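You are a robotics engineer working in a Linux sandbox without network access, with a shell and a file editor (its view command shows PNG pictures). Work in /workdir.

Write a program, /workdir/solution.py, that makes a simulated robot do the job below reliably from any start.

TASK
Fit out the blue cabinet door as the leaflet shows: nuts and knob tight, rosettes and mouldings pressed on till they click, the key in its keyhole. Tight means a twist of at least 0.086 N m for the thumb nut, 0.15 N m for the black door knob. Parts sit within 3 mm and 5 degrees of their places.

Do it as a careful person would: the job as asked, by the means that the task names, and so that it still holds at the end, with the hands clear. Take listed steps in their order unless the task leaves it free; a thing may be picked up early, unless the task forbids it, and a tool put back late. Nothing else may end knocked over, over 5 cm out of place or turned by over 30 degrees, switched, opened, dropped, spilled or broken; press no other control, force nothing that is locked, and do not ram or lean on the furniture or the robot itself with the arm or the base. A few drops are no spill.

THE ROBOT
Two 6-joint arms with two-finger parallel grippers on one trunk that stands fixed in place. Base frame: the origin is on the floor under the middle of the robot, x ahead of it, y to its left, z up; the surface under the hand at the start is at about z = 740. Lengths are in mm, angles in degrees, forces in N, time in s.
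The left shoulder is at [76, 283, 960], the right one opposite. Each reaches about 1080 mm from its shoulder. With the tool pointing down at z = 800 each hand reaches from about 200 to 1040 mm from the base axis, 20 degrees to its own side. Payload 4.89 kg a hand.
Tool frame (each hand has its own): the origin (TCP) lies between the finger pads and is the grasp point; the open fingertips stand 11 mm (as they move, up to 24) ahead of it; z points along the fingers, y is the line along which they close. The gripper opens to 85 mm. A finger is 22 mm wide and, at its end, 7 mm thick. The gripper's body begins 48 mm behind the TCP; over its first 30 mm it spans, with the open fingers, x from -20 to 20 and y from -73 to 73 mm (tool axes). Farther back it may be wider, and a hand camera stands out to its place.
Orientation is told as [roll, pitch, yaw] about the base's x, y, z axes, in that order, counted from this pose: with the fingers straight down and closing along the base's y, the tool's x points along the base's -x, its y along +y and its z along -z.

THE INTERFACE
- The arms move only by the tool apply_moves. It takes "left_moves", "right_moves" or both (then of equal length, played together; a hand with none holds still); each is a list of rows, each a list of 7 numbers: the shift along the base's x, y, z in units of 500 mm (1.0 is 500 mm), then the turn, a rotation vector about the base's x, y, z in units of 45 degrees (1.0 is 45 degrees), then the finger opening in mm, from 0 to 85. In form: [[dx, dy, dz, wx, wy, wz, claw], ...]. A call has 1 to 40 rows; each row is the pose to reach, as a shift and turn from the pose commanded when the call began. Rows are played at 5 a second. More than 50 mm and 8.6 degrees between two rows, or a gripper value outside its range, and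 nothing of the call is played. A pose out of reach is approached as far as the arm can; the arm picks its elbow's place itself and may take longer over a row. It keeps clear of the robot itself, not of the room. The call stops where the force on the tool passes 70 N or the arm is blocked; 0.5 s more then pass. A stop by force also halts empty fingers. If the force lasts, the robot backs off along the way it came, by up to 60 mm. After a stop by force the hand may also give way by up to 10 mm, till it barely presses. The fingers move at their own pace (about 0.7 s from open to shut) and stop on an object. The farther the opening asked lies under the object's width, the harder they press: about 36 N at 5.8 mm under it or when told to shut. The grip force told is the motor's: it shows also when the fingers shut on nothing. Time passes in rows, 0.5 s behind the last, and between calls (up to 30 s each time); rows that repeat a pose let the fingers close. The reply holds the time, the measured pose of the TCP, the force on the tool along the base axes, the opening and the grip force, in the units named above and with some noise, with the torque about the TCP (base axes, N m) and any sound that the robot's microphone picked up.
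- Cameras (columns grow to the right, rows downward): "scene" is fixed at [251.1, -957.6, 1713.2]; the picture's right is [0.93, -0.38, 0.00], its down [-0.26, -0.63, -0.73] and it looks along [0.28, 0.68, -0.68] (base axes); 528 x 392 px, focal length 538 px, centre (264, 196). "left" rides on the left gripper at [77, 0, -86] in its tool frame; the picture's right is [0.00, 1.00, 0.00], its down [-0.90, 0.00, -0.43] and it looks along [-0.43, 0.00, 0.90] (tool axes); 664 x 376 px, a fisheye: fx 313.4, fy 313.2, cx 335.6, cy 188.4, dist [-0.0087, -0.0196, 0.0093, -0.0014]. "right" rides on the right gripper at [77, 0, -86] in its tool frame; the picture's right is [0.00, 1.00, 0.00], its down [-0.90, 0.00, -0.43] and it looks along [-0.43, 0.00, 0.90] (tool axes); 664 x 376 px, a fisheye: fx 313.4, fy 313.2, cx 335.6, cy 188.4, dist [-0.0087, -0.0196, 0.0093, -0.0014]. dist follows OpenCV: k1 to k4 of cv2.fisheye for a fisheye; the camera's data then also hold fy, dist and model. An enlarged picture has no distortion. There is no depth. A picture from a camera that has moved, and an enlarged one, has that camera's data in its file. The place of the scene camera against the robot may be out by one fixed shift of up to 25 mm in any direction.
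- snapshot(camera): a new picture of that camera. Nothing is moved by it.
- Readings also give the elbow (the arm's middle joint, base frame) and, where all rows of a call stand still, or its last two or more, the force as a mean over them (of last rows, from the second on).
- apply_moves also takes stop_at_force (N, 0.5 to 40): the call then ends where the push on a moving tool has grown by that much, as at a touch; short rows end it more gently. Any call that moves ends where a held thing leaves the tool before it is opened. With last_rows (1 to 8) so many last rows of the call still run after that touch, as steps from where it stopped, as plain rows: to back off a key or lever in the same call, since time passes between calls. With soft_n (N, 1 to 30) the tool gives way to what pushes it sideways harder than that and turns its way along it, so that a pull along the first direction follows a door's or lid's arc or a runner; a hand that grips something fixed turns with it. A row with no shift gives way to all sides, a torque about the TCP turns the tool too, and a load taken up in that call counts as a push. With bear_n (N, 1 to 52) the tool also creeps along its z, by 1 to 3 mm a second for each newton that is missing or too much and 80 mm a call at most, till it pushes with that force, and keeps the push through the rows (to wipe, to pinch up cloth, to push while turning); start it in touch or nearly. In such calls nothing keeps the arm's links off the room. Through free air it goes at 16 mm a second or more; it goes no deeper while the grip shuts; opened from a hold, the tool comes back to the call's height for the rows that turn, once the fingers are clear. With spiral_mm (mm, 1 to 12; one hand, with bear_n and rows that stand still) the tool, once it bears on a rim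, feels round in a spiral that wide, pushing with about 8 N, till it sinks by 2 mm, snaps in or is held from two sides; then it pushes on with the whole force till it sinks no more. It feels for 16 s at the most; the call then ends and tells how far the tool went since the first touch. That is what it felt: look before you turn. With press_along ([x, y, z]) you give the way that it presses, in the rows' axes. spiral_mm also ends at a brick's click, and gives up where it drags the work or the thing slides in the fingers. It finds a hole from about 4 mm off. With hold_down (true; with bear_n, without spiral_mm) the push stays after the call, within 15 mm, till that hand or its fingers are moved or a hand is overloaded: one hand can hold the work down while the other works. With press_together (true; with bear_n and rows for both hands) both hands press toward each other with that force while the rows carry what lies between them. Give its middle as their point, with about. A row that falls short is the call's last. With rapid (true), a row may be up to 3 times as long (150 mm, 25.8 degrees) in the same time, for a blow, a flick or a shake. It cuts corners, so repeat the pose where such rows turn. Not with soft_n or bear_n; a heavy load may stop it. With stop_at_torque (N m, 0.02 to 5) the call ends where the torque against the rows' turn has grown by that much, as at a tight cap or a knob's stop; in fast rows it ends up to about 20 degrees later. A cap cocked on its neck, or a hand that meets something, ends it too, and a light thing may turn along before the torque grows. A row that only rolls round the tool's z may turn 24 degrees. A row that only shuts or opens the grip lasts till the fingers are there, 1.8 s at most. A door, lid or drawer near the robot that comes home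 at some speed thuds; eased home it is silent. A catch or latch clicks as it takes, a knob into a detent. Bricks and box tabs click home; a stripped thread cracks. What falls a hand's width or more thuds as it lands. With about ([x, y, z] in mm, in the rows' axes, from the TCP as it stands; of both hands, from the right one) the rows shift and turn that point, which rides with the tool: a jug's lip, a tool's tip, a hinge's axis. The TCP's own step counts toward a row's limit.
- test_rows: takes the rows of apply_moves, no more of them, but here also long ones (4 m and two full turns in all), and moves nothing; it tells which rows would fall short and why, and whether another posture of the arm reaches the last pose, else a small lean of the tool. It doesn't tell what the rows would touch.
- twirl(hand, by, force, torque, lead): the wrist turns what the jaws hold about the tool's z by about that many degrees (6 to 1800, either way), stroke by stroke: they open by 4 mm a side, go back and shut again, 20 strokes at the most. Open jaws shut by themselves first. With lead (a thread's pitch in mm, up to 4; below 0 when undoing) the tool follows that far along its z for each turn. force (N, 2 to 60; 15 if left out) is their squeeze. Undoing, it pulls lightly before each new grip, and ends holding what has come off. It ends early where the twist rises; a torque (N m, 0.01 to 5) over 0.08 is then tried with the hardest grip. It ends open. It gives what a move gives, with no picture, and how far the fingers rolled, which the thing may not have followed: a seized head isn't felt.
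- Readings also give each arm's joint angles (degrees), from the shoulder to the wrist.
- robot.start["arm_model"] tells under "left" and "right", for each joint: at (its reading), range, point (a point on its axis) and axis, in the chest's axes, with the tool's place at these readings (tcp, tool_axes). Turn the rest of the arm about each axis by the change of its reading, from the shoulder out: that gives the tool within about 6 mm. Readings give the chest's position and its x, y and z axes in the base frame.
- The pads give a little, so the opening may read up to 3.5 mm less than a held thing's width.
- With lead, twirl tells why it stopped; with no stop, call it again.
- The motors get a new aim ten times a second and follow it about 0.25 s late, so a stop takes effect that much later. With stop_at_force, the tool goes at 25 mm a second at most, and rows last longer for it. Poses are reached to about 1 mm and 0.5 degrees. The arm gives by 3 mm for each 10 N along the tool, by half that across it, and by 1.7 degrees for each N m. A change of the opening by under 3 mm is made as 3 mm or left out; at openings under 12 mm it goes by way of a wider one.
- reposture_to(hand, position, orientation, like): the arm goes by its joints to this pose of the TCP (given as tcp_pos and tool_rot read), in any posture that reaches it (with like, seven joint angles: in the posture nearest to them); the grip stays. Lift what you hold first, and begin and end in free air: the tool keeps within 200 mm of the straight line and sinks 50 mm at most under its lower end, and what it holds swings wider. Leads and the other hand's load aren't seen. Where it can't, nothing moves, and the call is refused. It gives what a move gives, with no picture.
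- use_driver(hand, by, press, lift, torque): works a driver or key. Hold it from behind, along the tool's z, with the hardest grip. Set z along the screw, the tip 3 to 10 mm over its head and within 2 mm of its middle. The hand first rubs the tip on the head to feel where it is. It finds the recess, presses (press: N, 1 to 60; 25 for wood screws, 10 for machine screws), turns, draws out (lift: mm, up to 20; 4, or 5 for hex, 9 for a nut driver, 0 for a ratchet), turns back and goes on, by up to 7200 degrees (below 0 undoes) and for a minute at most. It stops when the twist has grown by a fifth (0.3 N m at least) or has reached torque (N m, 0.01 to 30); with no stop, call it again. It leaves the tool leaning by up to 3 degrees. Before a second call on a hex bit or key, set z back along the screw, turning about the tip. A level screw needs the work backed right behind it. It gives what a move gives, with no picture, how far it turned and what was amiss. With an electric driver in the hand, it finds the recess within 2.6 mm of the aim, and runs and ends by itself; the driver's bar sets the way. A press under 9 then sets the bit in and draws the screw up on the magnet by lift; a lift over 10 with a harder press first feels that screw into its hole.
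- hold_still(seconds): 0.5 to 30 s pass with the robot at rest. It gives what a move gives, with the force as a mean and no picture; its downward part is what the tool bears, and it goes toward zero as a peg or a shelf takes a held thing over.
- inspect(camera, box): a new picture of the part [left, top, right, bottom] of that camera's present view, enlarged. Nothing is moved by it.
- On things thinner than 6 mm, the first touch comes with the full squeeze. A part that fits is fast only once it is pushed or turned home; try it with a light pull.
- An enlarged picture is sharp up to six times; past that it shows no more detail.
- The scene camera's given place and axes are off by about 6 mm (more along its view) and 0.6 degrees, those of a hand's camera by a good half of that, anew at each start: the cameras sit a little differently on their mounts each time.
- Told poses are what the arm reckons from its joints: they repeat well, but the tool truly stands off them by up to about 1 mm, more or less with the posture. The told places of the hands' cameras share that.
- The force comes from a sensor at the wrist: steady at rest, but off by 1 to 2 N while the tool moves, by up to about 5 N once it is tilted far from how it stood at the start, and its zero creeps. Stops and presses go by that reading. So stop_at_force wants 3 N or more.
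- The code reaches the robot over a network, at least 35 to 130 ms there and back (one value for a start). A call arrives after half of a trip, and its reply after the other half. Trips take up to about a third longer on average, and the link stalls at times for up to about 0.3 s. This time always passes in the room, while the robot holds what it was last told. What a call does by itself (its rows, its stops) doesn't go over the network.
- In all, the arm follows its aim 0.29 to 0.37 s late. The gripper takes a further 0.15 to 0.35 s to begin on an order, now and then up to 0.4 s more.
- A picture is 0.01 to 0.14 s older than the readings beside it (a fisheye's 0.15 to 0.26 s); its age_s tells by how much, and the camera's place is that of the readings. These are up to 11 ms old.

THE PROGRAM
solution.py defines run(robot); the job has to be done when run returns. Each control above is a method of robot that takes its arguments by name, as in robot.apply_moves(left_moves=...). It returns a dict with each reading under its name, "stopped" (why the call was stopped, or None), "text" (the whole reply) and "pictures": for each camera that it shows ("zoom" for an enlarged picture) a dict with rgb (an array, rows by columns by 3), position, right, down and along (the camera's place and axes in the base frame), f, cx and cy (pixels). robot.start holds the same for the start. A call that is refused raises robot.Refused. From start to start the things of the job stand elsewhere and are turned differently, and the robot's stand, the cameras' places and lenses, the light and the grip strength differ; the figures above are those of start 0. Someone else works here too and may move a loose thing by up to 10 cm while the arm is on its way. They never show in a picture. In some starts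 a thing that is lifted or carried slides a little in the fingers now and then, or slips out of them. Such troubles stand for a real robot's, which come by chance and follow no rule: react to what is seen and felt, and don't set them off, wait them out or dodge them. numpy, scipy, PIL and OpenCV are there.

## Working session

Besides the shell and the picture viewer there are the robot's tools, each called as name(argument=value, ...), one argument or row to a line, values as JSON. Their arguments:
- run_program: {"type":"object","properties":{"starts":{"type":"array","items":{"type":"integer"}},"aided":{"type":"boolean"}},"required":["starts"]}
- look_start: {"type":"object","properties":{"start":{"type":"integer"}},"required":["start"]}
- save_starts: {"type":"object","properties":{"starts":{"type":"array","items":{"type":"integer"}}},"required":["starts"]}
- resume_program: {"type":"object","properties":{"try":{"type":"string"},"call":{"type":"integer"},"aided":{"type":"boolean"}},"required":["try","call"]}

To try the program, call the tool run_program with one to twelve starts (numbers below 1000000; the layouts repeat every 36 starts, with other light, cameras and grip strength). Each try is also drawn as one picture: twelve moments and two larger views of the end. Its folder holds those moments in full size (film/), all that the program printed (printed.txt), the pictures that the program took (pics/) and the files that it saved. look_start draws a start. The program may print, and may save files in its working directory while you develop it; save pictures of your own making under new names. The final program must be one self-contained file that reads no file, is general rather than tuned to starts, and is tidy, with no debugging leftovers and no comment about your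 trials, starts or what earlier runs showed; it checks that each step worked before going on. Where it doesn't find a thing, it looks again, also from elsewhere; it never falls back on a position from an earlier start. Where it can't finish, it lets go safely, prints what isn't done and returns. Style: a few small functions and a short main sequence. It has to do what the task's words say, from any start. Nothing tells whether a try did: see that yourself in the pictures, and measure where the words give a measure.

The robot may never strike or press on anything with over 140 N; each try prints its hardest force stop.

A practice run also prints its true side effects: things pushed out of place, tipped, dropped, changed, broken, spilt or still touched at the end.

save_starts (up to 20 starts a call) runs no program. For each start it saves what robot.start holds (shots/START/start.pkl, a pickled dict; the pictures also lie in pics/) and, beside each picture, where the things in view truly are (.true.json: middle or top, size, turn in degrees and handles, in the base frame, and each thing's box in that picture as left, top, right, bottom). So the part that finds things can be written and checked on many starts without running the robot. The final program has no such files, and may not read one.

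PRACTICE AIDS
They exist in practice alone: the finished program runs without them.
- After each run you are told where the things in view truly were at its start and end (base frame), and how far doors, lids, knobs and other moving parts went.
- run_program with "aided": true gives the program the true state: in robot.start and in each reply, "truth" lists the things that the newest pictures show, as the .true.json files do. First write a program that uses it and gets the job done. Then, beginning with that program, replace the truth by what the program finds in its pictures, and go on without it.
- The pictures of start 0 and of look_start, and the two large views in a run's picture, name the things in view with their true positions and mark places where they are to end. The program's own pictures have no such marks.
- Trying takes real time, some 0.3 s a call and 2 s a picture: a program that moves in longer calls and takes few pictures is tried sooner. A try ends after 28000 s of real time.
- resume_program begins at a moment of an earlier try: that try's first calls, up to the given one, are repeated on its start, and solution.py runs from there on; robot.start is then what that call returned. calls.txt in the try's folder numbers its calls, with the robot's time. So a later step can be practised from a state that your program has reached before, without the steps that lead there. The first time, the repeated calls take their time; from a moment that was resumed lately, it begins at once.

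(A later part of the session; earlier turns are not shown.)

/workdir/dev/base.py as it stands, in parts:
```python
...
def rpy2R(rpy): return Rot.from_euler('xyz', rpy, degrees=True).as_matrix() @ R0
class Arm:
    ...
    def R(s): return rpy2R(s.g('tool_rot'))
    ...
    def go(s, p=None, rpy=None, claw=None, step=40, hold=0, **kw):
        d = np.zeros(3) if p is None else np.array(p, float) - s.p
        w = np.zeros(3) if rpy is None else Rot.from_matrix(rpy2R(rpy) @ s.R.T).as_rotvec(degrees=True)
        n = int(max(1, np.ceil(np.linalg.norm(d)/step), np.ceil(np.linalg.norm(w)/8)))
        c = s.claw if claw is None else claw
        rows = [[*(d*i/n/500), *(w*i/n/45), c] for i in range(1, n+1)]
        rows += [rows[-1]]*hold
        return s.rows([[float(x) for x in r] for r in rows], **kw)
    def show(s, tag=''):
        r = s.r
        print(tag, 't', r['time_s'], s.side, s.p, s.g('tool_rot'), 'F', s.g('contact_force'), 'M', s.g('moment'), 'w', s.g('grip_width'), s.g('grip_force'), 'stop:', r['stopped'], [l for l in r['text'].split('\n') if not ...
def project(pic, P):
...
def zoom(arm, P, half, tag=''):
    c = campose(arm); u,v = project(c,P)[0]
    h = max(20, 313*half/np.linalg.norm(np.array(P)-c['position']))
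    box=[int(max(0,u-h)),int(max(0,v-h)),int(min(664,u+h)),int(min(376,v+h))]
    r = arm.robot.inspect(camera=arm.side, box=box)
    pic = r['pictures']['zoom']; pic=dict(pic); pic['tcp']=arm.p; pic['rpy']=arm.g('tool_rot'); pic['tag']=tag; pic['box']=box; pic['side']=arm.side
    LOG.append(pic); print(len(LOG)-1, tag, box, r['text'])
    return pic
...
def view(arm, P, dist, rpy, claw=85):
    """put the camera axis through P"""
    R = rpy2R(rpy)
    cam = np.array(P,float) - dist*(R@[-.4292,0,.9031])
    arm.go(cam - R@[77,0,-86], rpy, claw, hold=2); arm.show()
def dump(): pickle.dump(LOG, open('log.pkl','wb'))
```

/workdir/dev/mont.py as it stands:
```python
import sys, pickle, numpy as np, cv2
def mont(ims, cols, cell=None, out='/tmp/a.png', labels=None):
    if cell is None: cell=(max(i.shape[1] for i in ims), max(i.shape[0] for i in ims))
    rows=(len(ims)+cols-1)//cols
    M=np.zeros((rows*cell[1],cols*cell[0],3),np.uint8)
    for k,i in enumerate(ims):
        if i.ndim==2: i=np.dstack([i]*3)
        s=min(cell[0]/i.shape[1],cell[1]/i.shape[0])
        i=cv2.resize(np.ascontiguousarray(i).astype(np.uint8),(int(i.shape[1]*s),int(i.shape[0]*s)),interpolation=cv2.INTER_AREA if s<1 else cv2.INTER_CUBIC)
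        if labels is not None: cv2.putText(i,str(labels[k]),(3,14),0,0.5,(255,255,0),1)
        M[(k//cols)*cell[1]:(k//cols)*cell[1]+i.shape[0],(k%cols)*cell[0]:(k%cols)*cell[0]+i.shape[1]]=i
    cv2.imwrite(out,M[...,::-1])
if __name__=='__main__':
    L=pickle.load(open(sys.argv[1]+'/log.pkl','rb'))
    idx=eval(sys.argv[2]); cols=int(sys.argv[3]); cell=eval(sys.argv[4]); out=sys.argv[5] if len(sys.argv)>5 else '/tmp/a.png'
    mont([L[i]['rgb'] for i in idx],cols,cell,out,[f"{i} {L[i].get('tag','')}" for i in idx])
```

View /tmp/a.png

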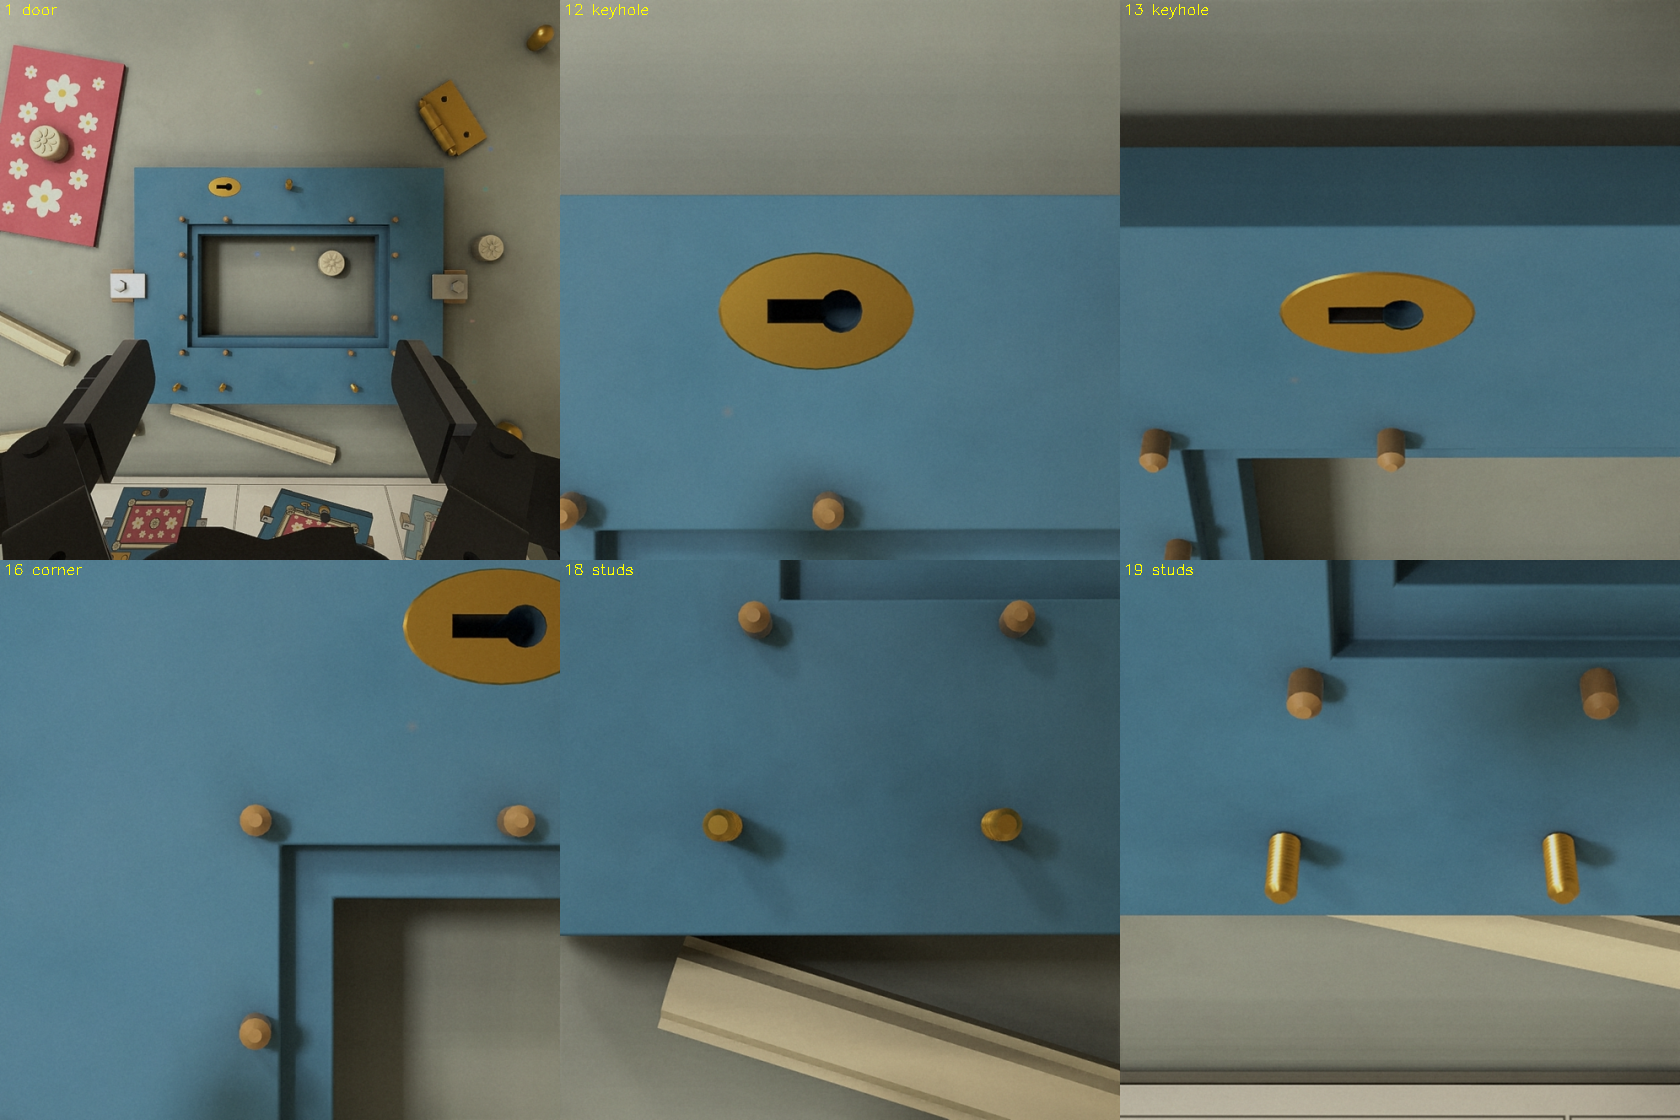

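View /tmp/b.png

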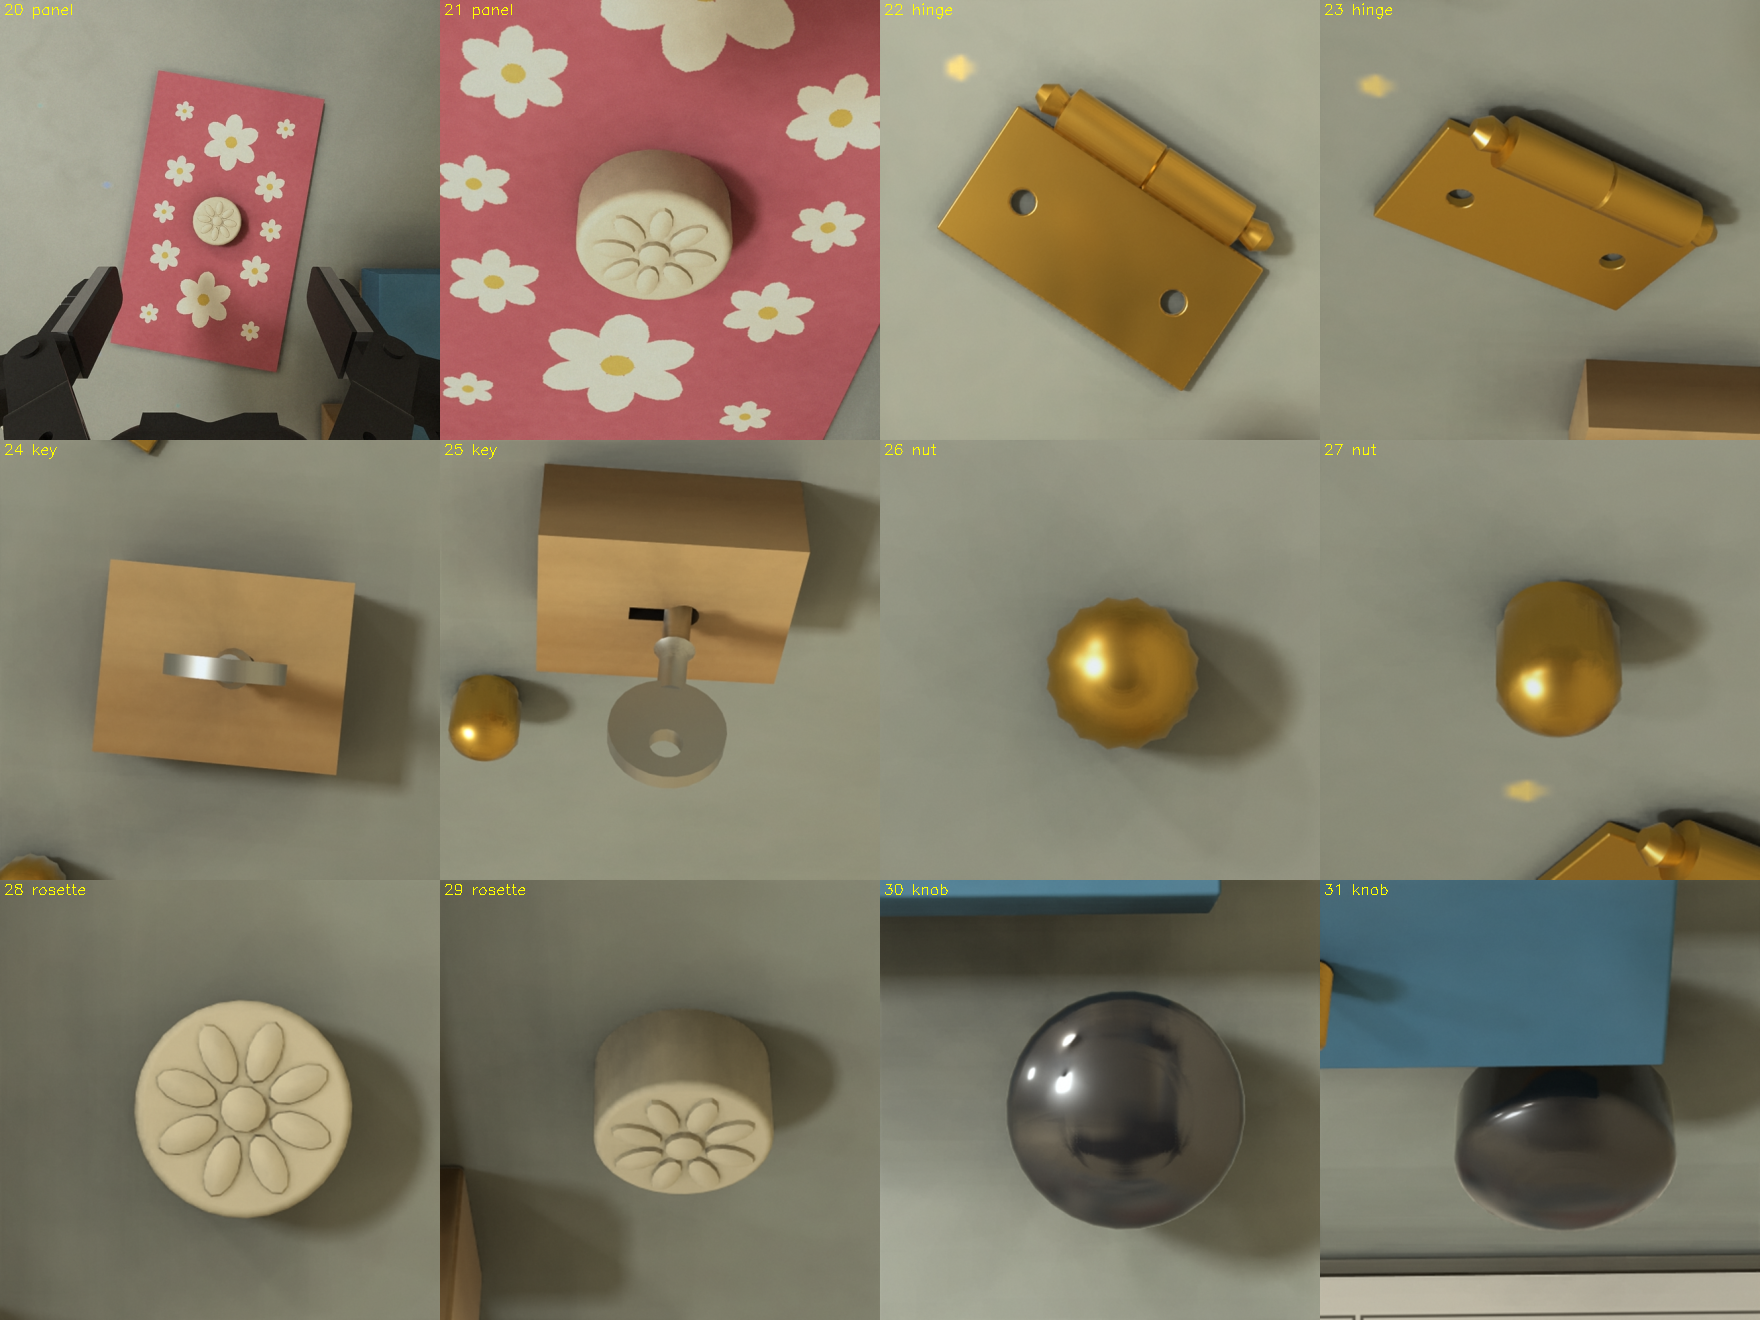

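```bash
cd /workdir; cat > dev/ov.py <<'EOF'
import sys, pickle, numpy as np, cv2
sys.path.insert(0,'/workdir/dev')
from base import *
from mont import mont
def ortho(pic, x0,x1,y0,y1,z,res=0.5):
    xs=np.arange(x0,x1,res); ys=np.arange(y0,y1,res)
    X,Y=np.meshgrid(xs,ys,indexing='ij')
    uv=project(pic,np.c_[X.ravel(),Y.ravel(),np.full(X.size,z)]).reshape(*X.shape,2).astype(np.float32)
    return cv2.remap(np.ascontiguousarray(pic['rgb']),uv[...,0],uv[...,1],cv2.INTER_LINEAR)
def back(pic,uv,z):
    d=np.array(pic['along'])+(uv[0]-pic['cx'])/pic['f']*np.array(pic['right'])+(uv[1]-pic['cy'])/pic['f']*np.array(pic['down'])
    p=np.array(pic['position']); return p+d*(z-p[2])/d[2]
EOF
python - <<'EOF'
import sys; sys.path.insert(0,'dev')
from ov import *
L=pickle.load(open('runs/004_start0/log.pkl','rb'))
for z in (760,765,770,775):
    a=ortho(L[12],490,570,-130,-70,z,.2); b=ortho(L[13],490,570,-130,-70,z,.2)
    def c(im):
        m=(im[...,0].astype(int)-im[...,2]>60); m[250:]=0
        ys,xs=np.nonzero(m); return 490+ys.min()*.2,490+ys.max()*.2,-130+xs.min()*.2,-130+xs.max()*.2
    print(z,c(a),c(b))
ims=[ortho(L[i],470,770,-230,170,768,.75) for i in (1,3,5,7,9,11)]
mont(ims,3,out='/tmp/a.png')
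EOF
```

```text
760 (np.float64(515.6), np.float64(535.6), np.float64(-122.2), np.float64(-88.0)) (np.float64(528.6), np.float64(539.8), np.float64(-121.8), np.float64(-87.4))
765 (np.float64(515.8), np.float64(535.2), np.float64(-121.6), np.float64(-88.19999999999999)) (np.float64(523.6), np.float64(539.8), np.float64(-121.2), np.float64(-87.8))
770 (np.float64(515.8), np.float64(534.8), np.float64(-121.0), np.float64(-88.6)) (np.float64(518.6), np.float64(538.2), np.float64(-120.6), np.float64(-88.19999999999999))
775 (np.float64(516.0), np.float64(534.4), np.float64(-120.4), np.float64(-89.0)) (np.float64(513.8), np.float64(532.6), np.float64(-120.0), np.float64(-88.6))
```

View /tmp/a.png

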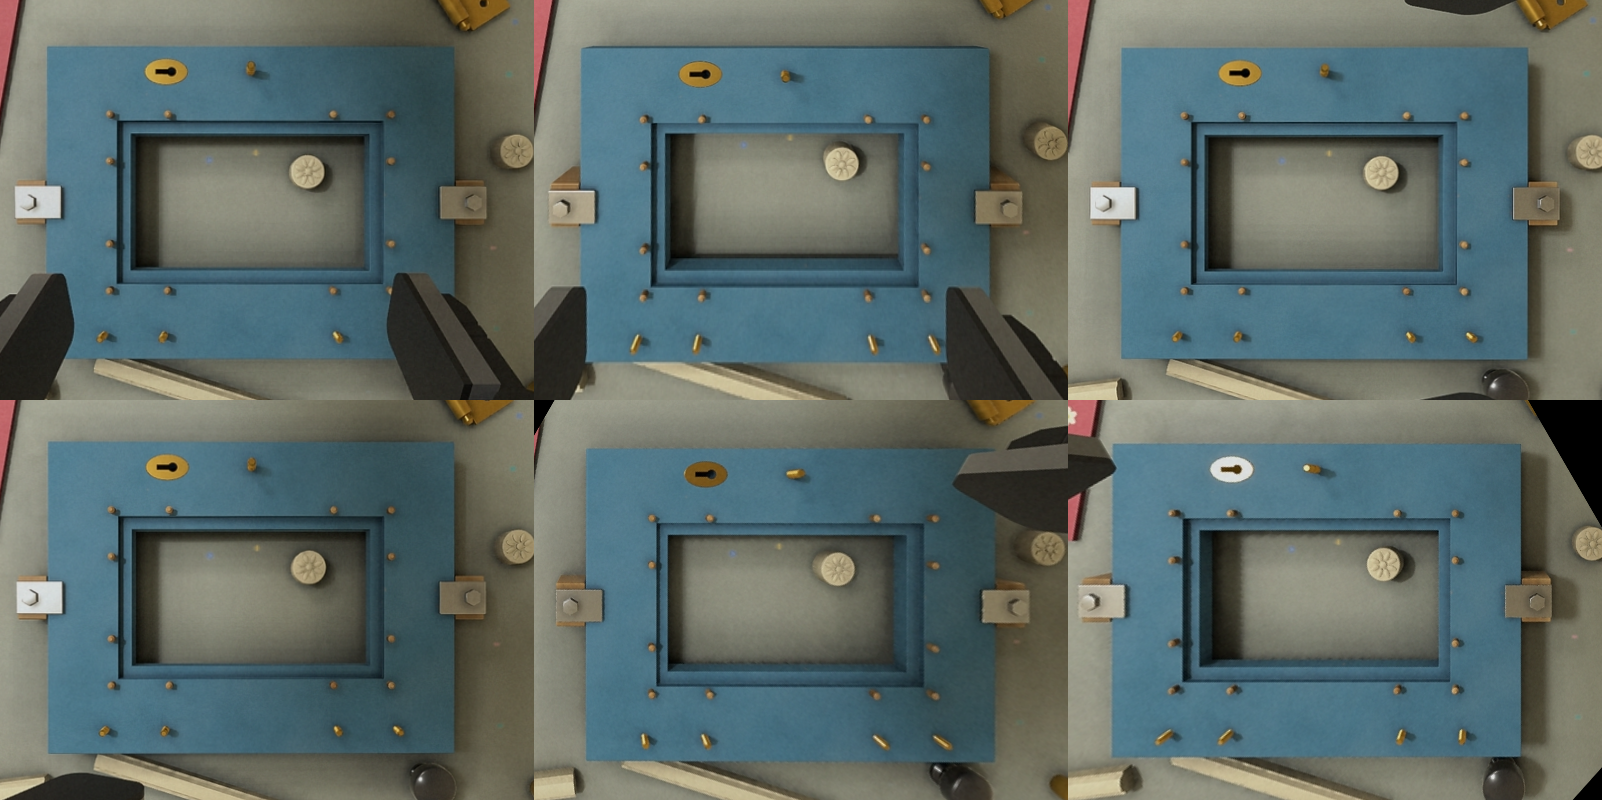

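```bash
cd /workdir; cat > dev/meas.py <<'EOF'
import sys; sys.path.insert(0,'/workdir/dev')
from ov import *
from scipy.optimize import least_squares
from scipy.ndimage import map_coordinates
def cal(pic,c):
    A=np.array([pic['right'],pic['down'],pic['along']]); q=dict(pic)
    q['position']=np.array(pic['position'])+c[:3]@A
    B=Rot.from_rotvec(c[3:6],degrees=True).as_matrix()@A
    q['right'],q['down'],q['along']=B
    if len(c)>6: q['f']=pic['f']*(1+c[6]/100)
    return q
def seg(a,b,n=20): return np.linspace(a,b,n+2)[1:-1]
def circ(x,y,z,r,n=24,ry=None):
    t=np.linspace(0,2*np.pi,n,endpoint=False); return np.c_[x+r*np.cos(t),y+(ry or r)*np.sin(t),np.full(n,z)]
def bundle(pics, curves, P0, free, ranges=(3,2,1.2,.8,.6), draw=None):
    """curves(P, campos) -> list of (N,3) polylines"""
    P=dict(P0)
    ims=[cv2.GaussianBlur(np.sqrt(p['rgb'].astype(np.float32)),(0,0),.8) for p in pics]
    def setp(v):
        Q=dict(P); Q.update(zip(free,v)); return Q
    def cam(Q,p): return cal(p,np.array([Q[p['side'][0]+k] for k in ('cx','cy','cz','rx','ry','rz','f')]))
    for rng in ranges:
        obs=[]
        for p,im in zip(pics,ims):
            c=cam(P,p); cs=curves(P,p)
            pts=np.vstack(cs); uv=project(c,pts)
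            tg=np.vstack([np.gradient(project(c,k),axis=0) for k in cs]); n=np.c_[tg[:,1],-tg[:,0]]; n/=np.linalg.norm(n,axis=1)[:,None]+1e-9
            depth=(pts-c['position'])@c['along']; sc=c['f']/depth
            o=np.linspace(-1,1,41)[None,:]*np.maximum(rng*sc,2)[:,None]
            q=uv[:,None]+o[...,None]*n[:,None]
            f=lambda q: cv2.remap(im,q[...,0].astype(np.float32),q[...,1].astype(np.float32),cv2.INTER_CUBIC)
            g=np.linalg.norm(f(q+.7*n[:,None])-f(q-.7*n[:,None]),axis=2)
            k=g.argmax(1); h,w=im.shape[:2]
            ok=(k>0)&(k<40)&(g.max(1)>.5)&(uv[:,0]>8)&(uv[:,0]<w-8)&(uv[:,1]>8)&(uv[:,1]<h-8)
            obs.append((q[np.arange(len(k)),k],n,ok,sc))
        def res(v):
            Q=setp(v); out=[]
            for p,(t,n,ok,sc) in zip(pics,obs):
                uv=project(cam(Q,p),np.vstack(curves(Q,p))); out.append((((uv-t)*n).sum(1)/sc)[ok])
            out.append((np.array(v)-[P0[k] for k in free])*.02)
            return np.concatenate(out)
        s=least_squares(res,[P[k] for k in free],loss='cauchy',f_scale=rng/5,max_nfev=12)
        P=setp(s.x); print(rng,len(s.fun),np.median(abs(s.fun)))
    if draw:
        o=[]
        for p in pics:
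            im=p['rgb'].copy(); 
            for u,v in project(cam(P,p),np.vstack(curves(P,p))):
                if 0<=u<im.shape[1]-1 and 0<=v<im.shape[0]-1: im[int(round(v)),int(round(u))]=(255,0,255)
            o.append(im)
        mont(o,3,out=draw)
    return P
EOF
cat > dev/m1.py <<'EOF'
from meas import *
L=pickle.load(open('/workdir/runs/004_start0/log.pkl','rb'))
pics=[L[i] for i in (1,3,5,7,9,11,12,13,14,15,16,17,18,19)]
P0=dict(x=622,y=-41,z=773,yaw=0,hx=115,hy=150,rx=60,ry=98,wx=51,wy=88,rd=6,ex=-96,ey=-62,ea=9,eb=16,ez=.5,kx=-96,ky=-58,kr=3.7,dx=64,dy=104,dl=61,ds=31,dr=2.6,dh=6,dt=8,sx=98,s1=64,s2=108,sh=14,bx=-96,bh=18)
for k in ('cx','cy','cz','rx','ry','rz','f'): P0['r'+k]=0
def curves(P,p):
    g=type('o',(),P)
    cs=[]
    def rect(a,b,z):
        c=[(a,b,z),(-a,b,z),(-a,-b,z),(a,-b,z)]
        for i in range(4): cs.append(seg(c[i],c[(i+1)%4],40))
    rect(g.hx,g.hy,0); rect(g.rx,g.ry,0); rect(g.wx,g.wy,-g.rd)
    cs.append(circ(g.ex,g.ey,g.ez,g.ea,40,g.eb))
    cs.append(circ(g.kx,g.ky,g.ez,g.kr,24)[:13])
    a=np.radians(g.yaw); R=np.array([[np.cos(a),-np.sin(a),0],[np.sin(a),np.cos(a),0],[0,0,1]])
    return [c@R.T+[g.x,g.y,g.z] for c in cs]
free='x y z yaw hx hy rx ry wx wy rd ex ey ea eb kx ky kr rcx rcy rcz rrx rry rrz'.split()
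P=bundle(pics[:6],curves,P0,'x y z yaw hx hy ex ey rcx rcy rcz rrx rry rrz'.split(),ranges=(5,4,3,2))
P=bundle(pics,curves,P,free,draw='/tmp/a.png')
print({k:round(float(P[k]),2) for k in free})
pickle.dump(P,open('/tmp/P.pkl','wb'))
P=bundle(pics,curves,P,free+['rf'],ranges=(.6,.6))
print({k:round(float(P[k]),2) for k in free+['rf']})
EOF
cd dev; time python m1.py
```

```text
5 3047 0.2731137388204209
4 3108 0.2265224652878626
3 3085 0.2417681185322436
2 3072 0.2131378157303169
3 3646 0.1615800985431629
2 3620 0.16976432731662006
1.2 3577 0.14213461258738075
0.8 3570 0.14209643972906355
0.6 3563 0.14496679317000513
{'x': 619.85, 'y': -40.3, 'z': 771.48, 'yaw': 0.15, 'hx': 114.67, 'hy': 149.53, 'rx': 60.1, 'ry': 97.93, 'wx': 50.95, 'wy': 88.88, 'rd': 4.89, 'ex': -95.85, 'ey': -61.79, 'ea': 9.41, 'eb': 15.63, 'kx': -95.79, 'ky': -57.9, 'kr': 3.3, 'rcx': 2.08, 'rcy': -0.68, 'rcz': 3.62, 'rrx': -0.15, 'rry': -0.01, 'rrz': 0.18}
0.6 3568 0.14442427851544065
0.6 3567 0.14450626620356935
{'x': 619.84, 'y': -40.31, 'z': 771.48, 'yaw': 0.16, 'hx': 114.67, 'hy': 149.54, 'rx': 60.09, 'ry': 97.94, 'wx': 50.96, 'wy': 88.88, 'rd': 4.89, 'ex': -95.86, 'ey': -61.78, 'ea': 9.42, 'eb': 15.62, 'kx': -95.79, 'ky': -57.91, 'kr': 3.3, 'rcx': 2.04, 'rcy': -0.69, 'rcz': 3.56, 'rrx': -0.14, 'rry': -0.02, 'rrz': 0.18, 'rf': 0.02}
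real	0m9.194s
user	0m13.982s
sys	0m0.264s
```

```bash
cd /workdir/dev; cat > m2.py <<'EOF'
from meas import *
L=pickle.load(open('/workdir/runs/004_start0/log.pkl','rb'))
P0=pickle.load(open('/tmp/P.pkl','rb'))
pics=[L[i] for i in (1,3,5,7,9,11,12,13,14,15,16,17,18,19)]
def outline(pts,campos,n=40):
    c=pts.mean(0); w=c-campos; w/=np.linalg.norm(w); u=np.cross(w,[.3,.5,.81]); u/=np.linalg.norm(u); v=np.cross(w,u)
    d=pts-campos; q=np.c_[d@u,d@v]/(d@w)[:,None]*1000
    idx=cv2.convexHull(q.astype(np.float32),returnPoints=False).ravel()
    # start at a stable place
    k=np.argmax(q[idx,0]+.123*q[idx,1]); idx=np.roll(idx,-k); idx=np.r_[idx,idx[0]]
    s=np.r_[0,np.cumsum(np.linalg.norm(np.diff(q[idx],axis=0),axis=1))]
    t=np.linspace(0,s[-1],n,endpoint=False)
    return np.c_[[np.interp(t,s,pts[idx,i]) for i in range(3)]].T
def lathe(x,y,prof,n=48): return np.vstack([circ(x,y,z,r,n) for r,z in prof])
P0.update(dx=65,dy=103,dl=61,ds=31,dr=2.6,dh=6.5,dt=8.5,dq=1.2,sx=97,s1=63,s2=108,sh=14,sr=2.6,bx=-96,by=0,bh=18,br=3)
def curves(P,p):
    g=type('o',(),P)
    a=np.radians(g.yaw); R=np.array([[np.cos(a),-np.sin(a),0],[np.sin(a),np.cos(a),0],[0,0,1]])
    so=[]
    for sx in (-1,1):
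        for sy in (-1,1):
            for x,y in ((g.dx,g.dy),(g.dx,g.dl),(g.ds,g.dy)):
                so.append(lathe(sx*x,sy*y,[(g.dr,0),(g.dr,g.dh),(g.dq,g.dt)]))
    for y in (g.s1,g.s2,-g.s1,-g.s2): so.append(lathe(g.sx,y,[(g.sr,0),(g.sr,g.sh-1),(g.sr-1,g.sh)]))
    so.append(lathe(g.bx,g.by,[(g.br,0),(g.br,g.bh-1),(g.br-1,g.bh)]))
    return [outline(s@R.T+[g.x,g.y,g.z],np.array(p['position'])) for s in so]
if __name__=='__main__':
    free='dx dy dl ds dr dh dt dq sx s1 s2 sh sr bx by bh br'.split()
    P=bundle(pics[2:],curves,P0,free,ranges=(2,1.2,.8,.6),draw='/tmp/a.png')
    print({k:round(float(P[k]),2) for k in free})
EOF
time python m2.py; python -c "
import cv2; a=cv2.imread('/tmp/a.png'); cv2.imwrite('/tmp/a.png',a[664:664*3+664][664:])"
```

```text
2 2949 0.2980922728827067
1.2 3382 0.2744720623661498
0.8 3366 0.26050332025100753
0.6 3313 0.25196235353193797
{'dx': 63.86, 'dy': 101.81, 'dl': 59.94, 'ds': 29.87, 'dr': 1.89, 'dh': 6.54, 'dt': 5.65, 'dq': 2.35, 'sx': 97.15, 's1': 62.87, 's2': 106.83, 'sh': 11.48, 'sr': 2.13, 'bx': -95.74, 'by': 0.29, 'bh': 17.06, 'br': 2.79}
real	0m18.791s
user	0m20.645s
sys	0m0.216s
```

View /tmp/a.png

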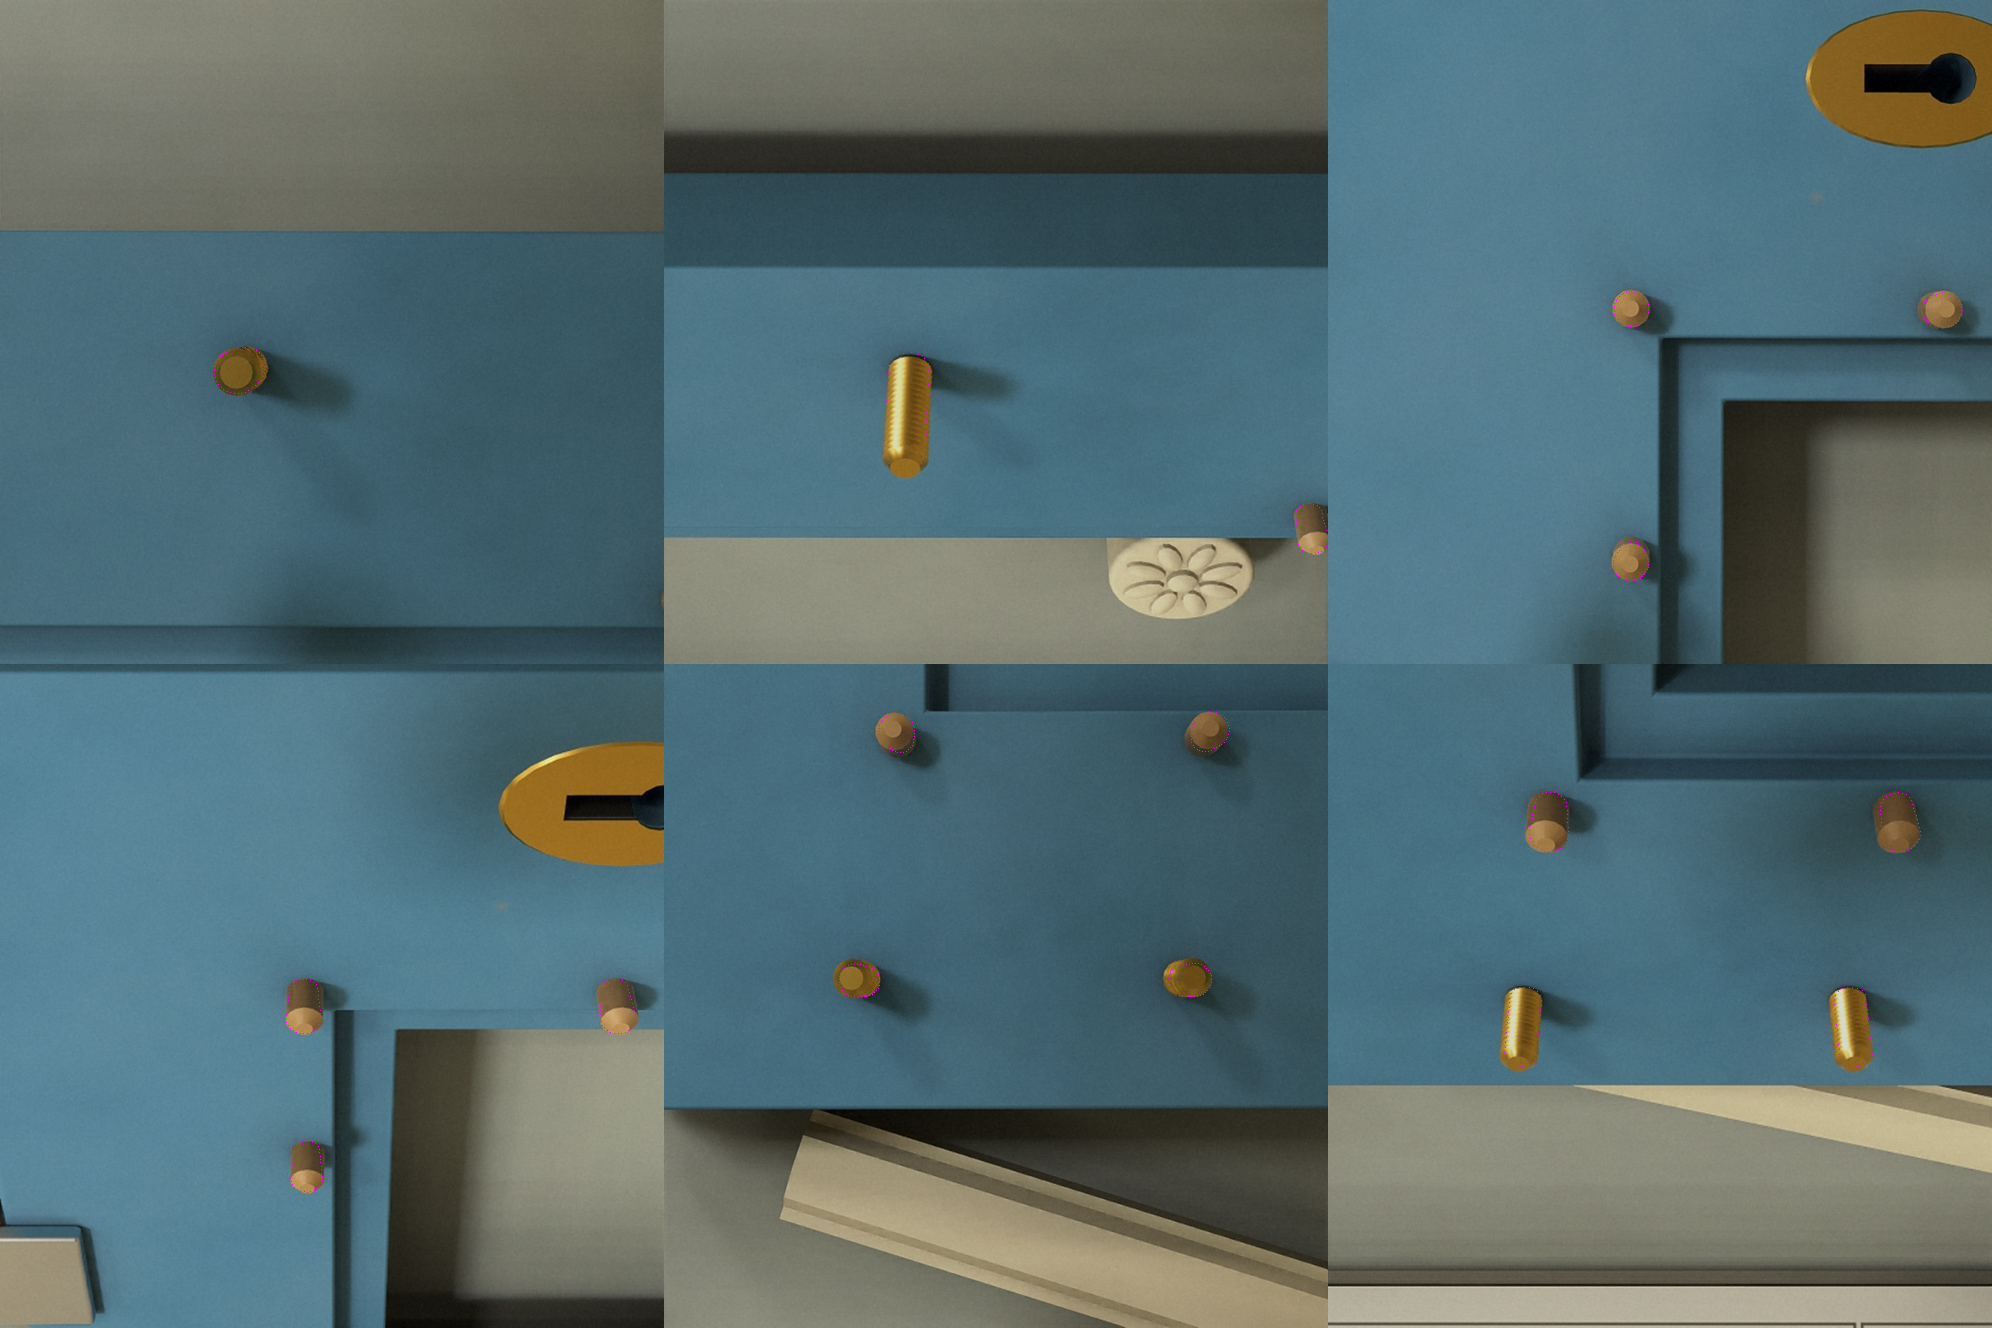

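```bash
cd /workdir; cat > dev/e3.py <<'EOF'
def run(robot):
    R = Arm(robot,'right'); L = Arm(robot,'left')
    def side(A,P,rpy,d,h,n):
        p=A.p; A.go([p[0],p[1],950])
        Rm=rpy2R(rpy); t=np.array(P)-d*(Rm@[-.4292,0,.9031])-Rm@[77,0,-86]
        A.go([t[0],t[1],950],rpy)
        view(A,P,d,rpy); zoom(A,P,h,n)
    side(L,[523,284,750],[0,-48,0],220,25,'nut')
    side(L,[701,352,777],[0,-48,0],220,40,'key')
    side(L,[608,315,746],[0,-45,56],260,40,'hinge')
    side(L,[763,97,756],[0,-45,-80],240,30,'knob')
    side(L,[830,204,748],[0,-40,-20],260,25,'rosette')
    side(L,[968,230,744],[0,-40,0],260,25,'plate')
    side(L,[968,230,744],[0,0,0],170,25,'plate')
    side(R,[474,-287,749],[0,-45,80],240,30,'boss')
    side(R,[780,-287,746],[0,20,0],200,100,'long')
    side(R,[790,-370,746],[0,-35,95],240,20,'longend')
    R.go([450,-150,950],[0,0,0]); 
    L.go([600,300,950],[0,0,0]); 
    for w in (85,60,45,35,25,18,10,0):
        L.go([400,330,790],[0,0,0],w,hold=5); L.show()
        L.go([400,330,740],stop_at_force=3,step=2); L.show('touch %d'%w)
    L.go([450,200,900],[0,0,90],30,hold=4)
    view(R,[450,200,930],330,[0,-60,90]); zoom(R,[450,200,930],80,'finger')
    L.go([450,200,900],[0,0,90],0,hold=4); zoom(R,[450,200,930],80,'finger')
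    L.go([450,200,900],[0,0,90],60,hold=4); zoom(R,[450,200,930],80,'finger')
    L.go([450,200,900],[0,0,0],30,hold=4); zoom(R,[430,200,980],140,'finger')
    dump()
EOF
cat dev/base.py dev/e3.py > solution.py
```

```text
(no output)
```

run_program(
  starts=[0],
)

```text
start 0: the program ran to its end; ended at 124 s after 67 calls; force stops 1, the hardest at 70 N; side effects: none; picture: runs/005_start0/film.png
truly, at the start (base frame, mm): brass hinge middle [608.0, 315.0, 746.0], turned 56.0 degrees; brass hinge middle [446.0, 130.0, 746.0], turned -147.0 degrees; knob backplate middle [968.0, 230.0, 744.0], turned 52.0 degrees; stencilled panel middle [474.0, -287.0, 749.0], turned 170.0 degrees; cabinet key middle [701.0, 352.0, 777.0], turned -96.0 degrees; thumb nut middle [772.0, 191.0, 750.0], turned 151.0 degrees; thumb nut middle [756.0, 302.0, 750.0], turned -44.0 degrees; thumb nut middle [523.0, 284.0, 750.0], turned -169.0 degrees; thumb nut middle [364.0, 219.0, 750.0], turned -56.0 degrees; black door knob middle [763.0, 97.0, 756.0], turned 164.0 degrees; carved rosette middle [597.0, 5.0, 748.0], turned -68.0 degrees; carved rosette middle [651.0, 481.0, 748.0], turned -147.0 degrees; carved rosette middle [581.0, 167.0, 748.0], turned -111.0 degrees; carved rosette middle [830.0, 204.0, 748.0], turned 30.0 degrees; long moulding middle [780.0, -287.0, 746.0], turned -83.0 degrees; long moulding middle [772.0, -76.0, 746.0], turned -108.0 degrees
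truly, at the end (base frame, mm): brass hinge middle [608.0, 315.0, 746.0], turned 56.0 degrees; brass hinge middle [446.0, 130.0, 746.0], turned -147.0 degrees; knob backplate middle [968.0, 230.0, 744.0], turned 52.0 degrees; stencilled panel middle [474.0, -287.0, 749.0], turned 170.0 degrees; cabinet key middle [701.0, 352.0, 777.0], turned -96.0 degrees; thumb nut middle [772.0, 191.0, 750.0], turned 151.0 degrees; thumb nut middle [756.0, 302.0, 750.0], turned -44.0 degrees; thumb nut middle [523.0, 284.0, 750.0], turned -169.0 degrees; thumb nut middle [364.0, 219.0, 750.0], turned -56.0 degrees; black door knob middle [763.0, 97.0, 756.0], turned 164.0 degrees; carved rosette middle [597.0, 5.0, 748.0], turned -68.0 degrees; carved rosette middle [651.0, 481.0, 748.0], turned -147.0 degrees; carved rosette middle [581.0, 167.0, 748.0], turned -111.0 degrees; carved rosette middle [830.0, 204.0, 748.0], turned 30.0 degrees; long moulding middle [780.0, -287.0, 746.0], turned -83.0 degrees; long moulding middle [772.0, -76.0, 746.0], turned -108.0 degrees
ped in row 15 (left hand): the force on the tool changed by as much as was asked; the commanded pose now lies on the row's line, as far along as the tool got ["left joints allow a turn about the tool's z of: [160.0, -180.0]", 'stops so far: 1, the hardest at 70 N', "stopped in row 15 (left hand): the force on the tool changed by as much as was asked; the commanded pose now lies on the row's line, as far along as the tool got"]
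 t 99.4 left [400.3 330.3 789.9] [ 0.1 -0.1 -0.1] F [ 0.2 -0.2 -0.8] M [ 0.04  0.02 -0.02] w 10.5 0.1 stop: None ["left joints allow a turn about the tool's z of: [160.0, -180.0]", 'stops so far: 1, the hardest at 70 N']
touch 10 t 103.0 left [400.2 330.2 764.1] [ 0.1 -0.1 -0.1] F [-0.5 -0.5  1.1] M [ 0.07 -0.09  0.01] w 10.5 0.1 stop: stopped in row 15 (left hand): the force on the tool changed by as much as was asked; the commanded pose now lies on the row's line, as far along as the tool got ["left joints allow a turn about the tool's z of: [160.0, -180.0]", 'stops so far: 1, the hardest at 70 N', "stopped in row 15 (left hand): the force on the tool changed by as much as was asked; the commanded pose now lies on the row's line, as far along as the tool got"]
 t 104.8 left [398.9 329.4 790.5] [0.1 0.  0.4] F [-0.1 -0.9 -0.1] M [ 0.12 -0.02 -0.02] w 0.0 26.1 stop: None ["left joints allow a turn about the tool's z of: [160.0, -180.0]", 'stops so far: 1, the hardest at 70 N']
touch 0 t 108.5 left [400.  330.  763.7] [0.1 0.  0.4] F [ 0.7 -0.2  0. ] M [0.03 0.08 0.01] w 0.0 26.0 stop: stopped in row 16 (left hand): the force on the tool changed by as much as was asked; the commanded pose now lies on the row's line, as far along as the tool got ["left joints allow a turn about the tool's z of: [160.0, -180.0]", 'stops so far: 1, the hardest at 70 N', "stopped in row 16 (left hand): the force on the tool changed by as much as was asked; the commanded pose now lies on the row's line, as far along as the tool got"]
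 t 116.3 right [450.5 -15.9 979.9] [ -0.2 -59.6  90. ] F [ 1.  -0.9 -1.2] M [0.19 0.05 0.15] w 85.2 0.2 stop: None ["right joints allow a turn about the tool's z of: [250.0, -100.0]", 'stops so far: 1, the hardest at 70 N']
10 finger [260, 114, 412, 265] 4.19 times; it has an f, cx and cy of its own
11 finger [260, 114, 412, 265] 4.19 times; it has an f, cx and cy of its own
12 finger [260, 114, 412, 265] 4.19 times; it has an f, cx and cy of its own
13 finger [223, 104, 488, 370] 2.02 times; it has an f, cx and cy of its own
```

```bash
cd /workdir; cut -c1-260 runs/005_start0/printed.txt | grep -E "touch|stop: [^N]" ; python dev/mont.py runs/005_start0 "range(14)" 5 "(400,400)" /tmp/a.png
```

```text
 t 35.6 left [964.1 229.6 886.4] [-1.  -3.2 -0.5] F [ 0.2  0.5 -0.1] M [-0.06  0.04 -0.01] w 85.2 0.0 stop: stopped in row 4 (left hand): the force on the tool passed its limit at 70 N (the readings are from after the stop); the commanded pose is now the measu
touch 85 t 69.2 left [400.4 329.6 750.8] [ 0.   0.1 -0.1] F [-0.1  0.5  0.5] M [-0.1  -0.04  0.01] w 85.2 0.0 stop: stopped in row 23 (left hand): the force on the tool changed by as much as was asked; the commanded pose now lies on the row's line, as far alon
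touch 60 t 75.1 left [400.2 330.2 758.6] [ 0.   0.1 -0.1] F [ 0.5 -0.7  0.8] M [0.09 0.05 0.  ] w 60.5 0.0 stop: stopped in row 18 (left hand): the force on the tool changed by as much as was asked; the commanded pose now lies on the row's line, as far along a
touch 45 t 81.0 left [400.2 330.  761.5] [ 0.  -0.3  0.4] F [0.1 0.9 0.7] M [-0.13 -0.04  0.01] w 45.3 0.6 stop: stopped in row 17 (left hand): the force on the tool changed by as much as was asked; the commanded pose now lies on the row's line, as far along a
touch 35 t 86.6 left [399.8 330.2 762.8] [ 0.1  0.1 -0.1] F [-0.2 -0.3  0.4] M [ 0.04 -0.04  0.  ] w 35.3 0.0 stop: stopped in row 16 (left hand): the force on the tool changed by as much as was asked; the commanded pose now lies on the row's line, as far alon
touch 25 t 92.1 left [399.9 329.7 763.6] [ 0.1  0.1 -0.1] F [ 0.2 -0.3  0.3] M [0.04 0.02 0.01] w 25.1 0.1 stop: stopped in row 16 (left hand): the force on the tool changed by as much as was asked; the commanded pose now lies on the row's line, as far along a
touch 18 t 97.6 left [400.2 330.1 764. ] [-0.3  0.1 -0.1] F [ 0.5 -0.1  0.7] M [ 0.03  0.02 -0.01] w 18.3 0.1 stop: stopped in row 15 (left hand): the force on the tool changed by as much as was asked; the commanded pose now lies on the row's line, as far alon
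touch 10 t 103.0 left [400.2 330.2 764.1] [ 0.1 -0.1 -0.1] F [-0.5 -0.5  1.1] M [ 0.07 -0.09  0.01] w 10.5 0.1 stop: stopped in row 15 (left hand): the force on the tool changed by as much as was asked; the commanded pose now lies on the row's line, as far alo
touch 0 t 108.5 left [400.  330.  763.7] [0.1 0.  0.4] F [ 0.7 -0.2  0. ] M [0.03 0.08 0.01] w 0.0 26.0 stop: stopped in row 16 (left hand): the force on the tool changed by as much as was asked; the commanded pose now lies on the row's line, as far along as t
```

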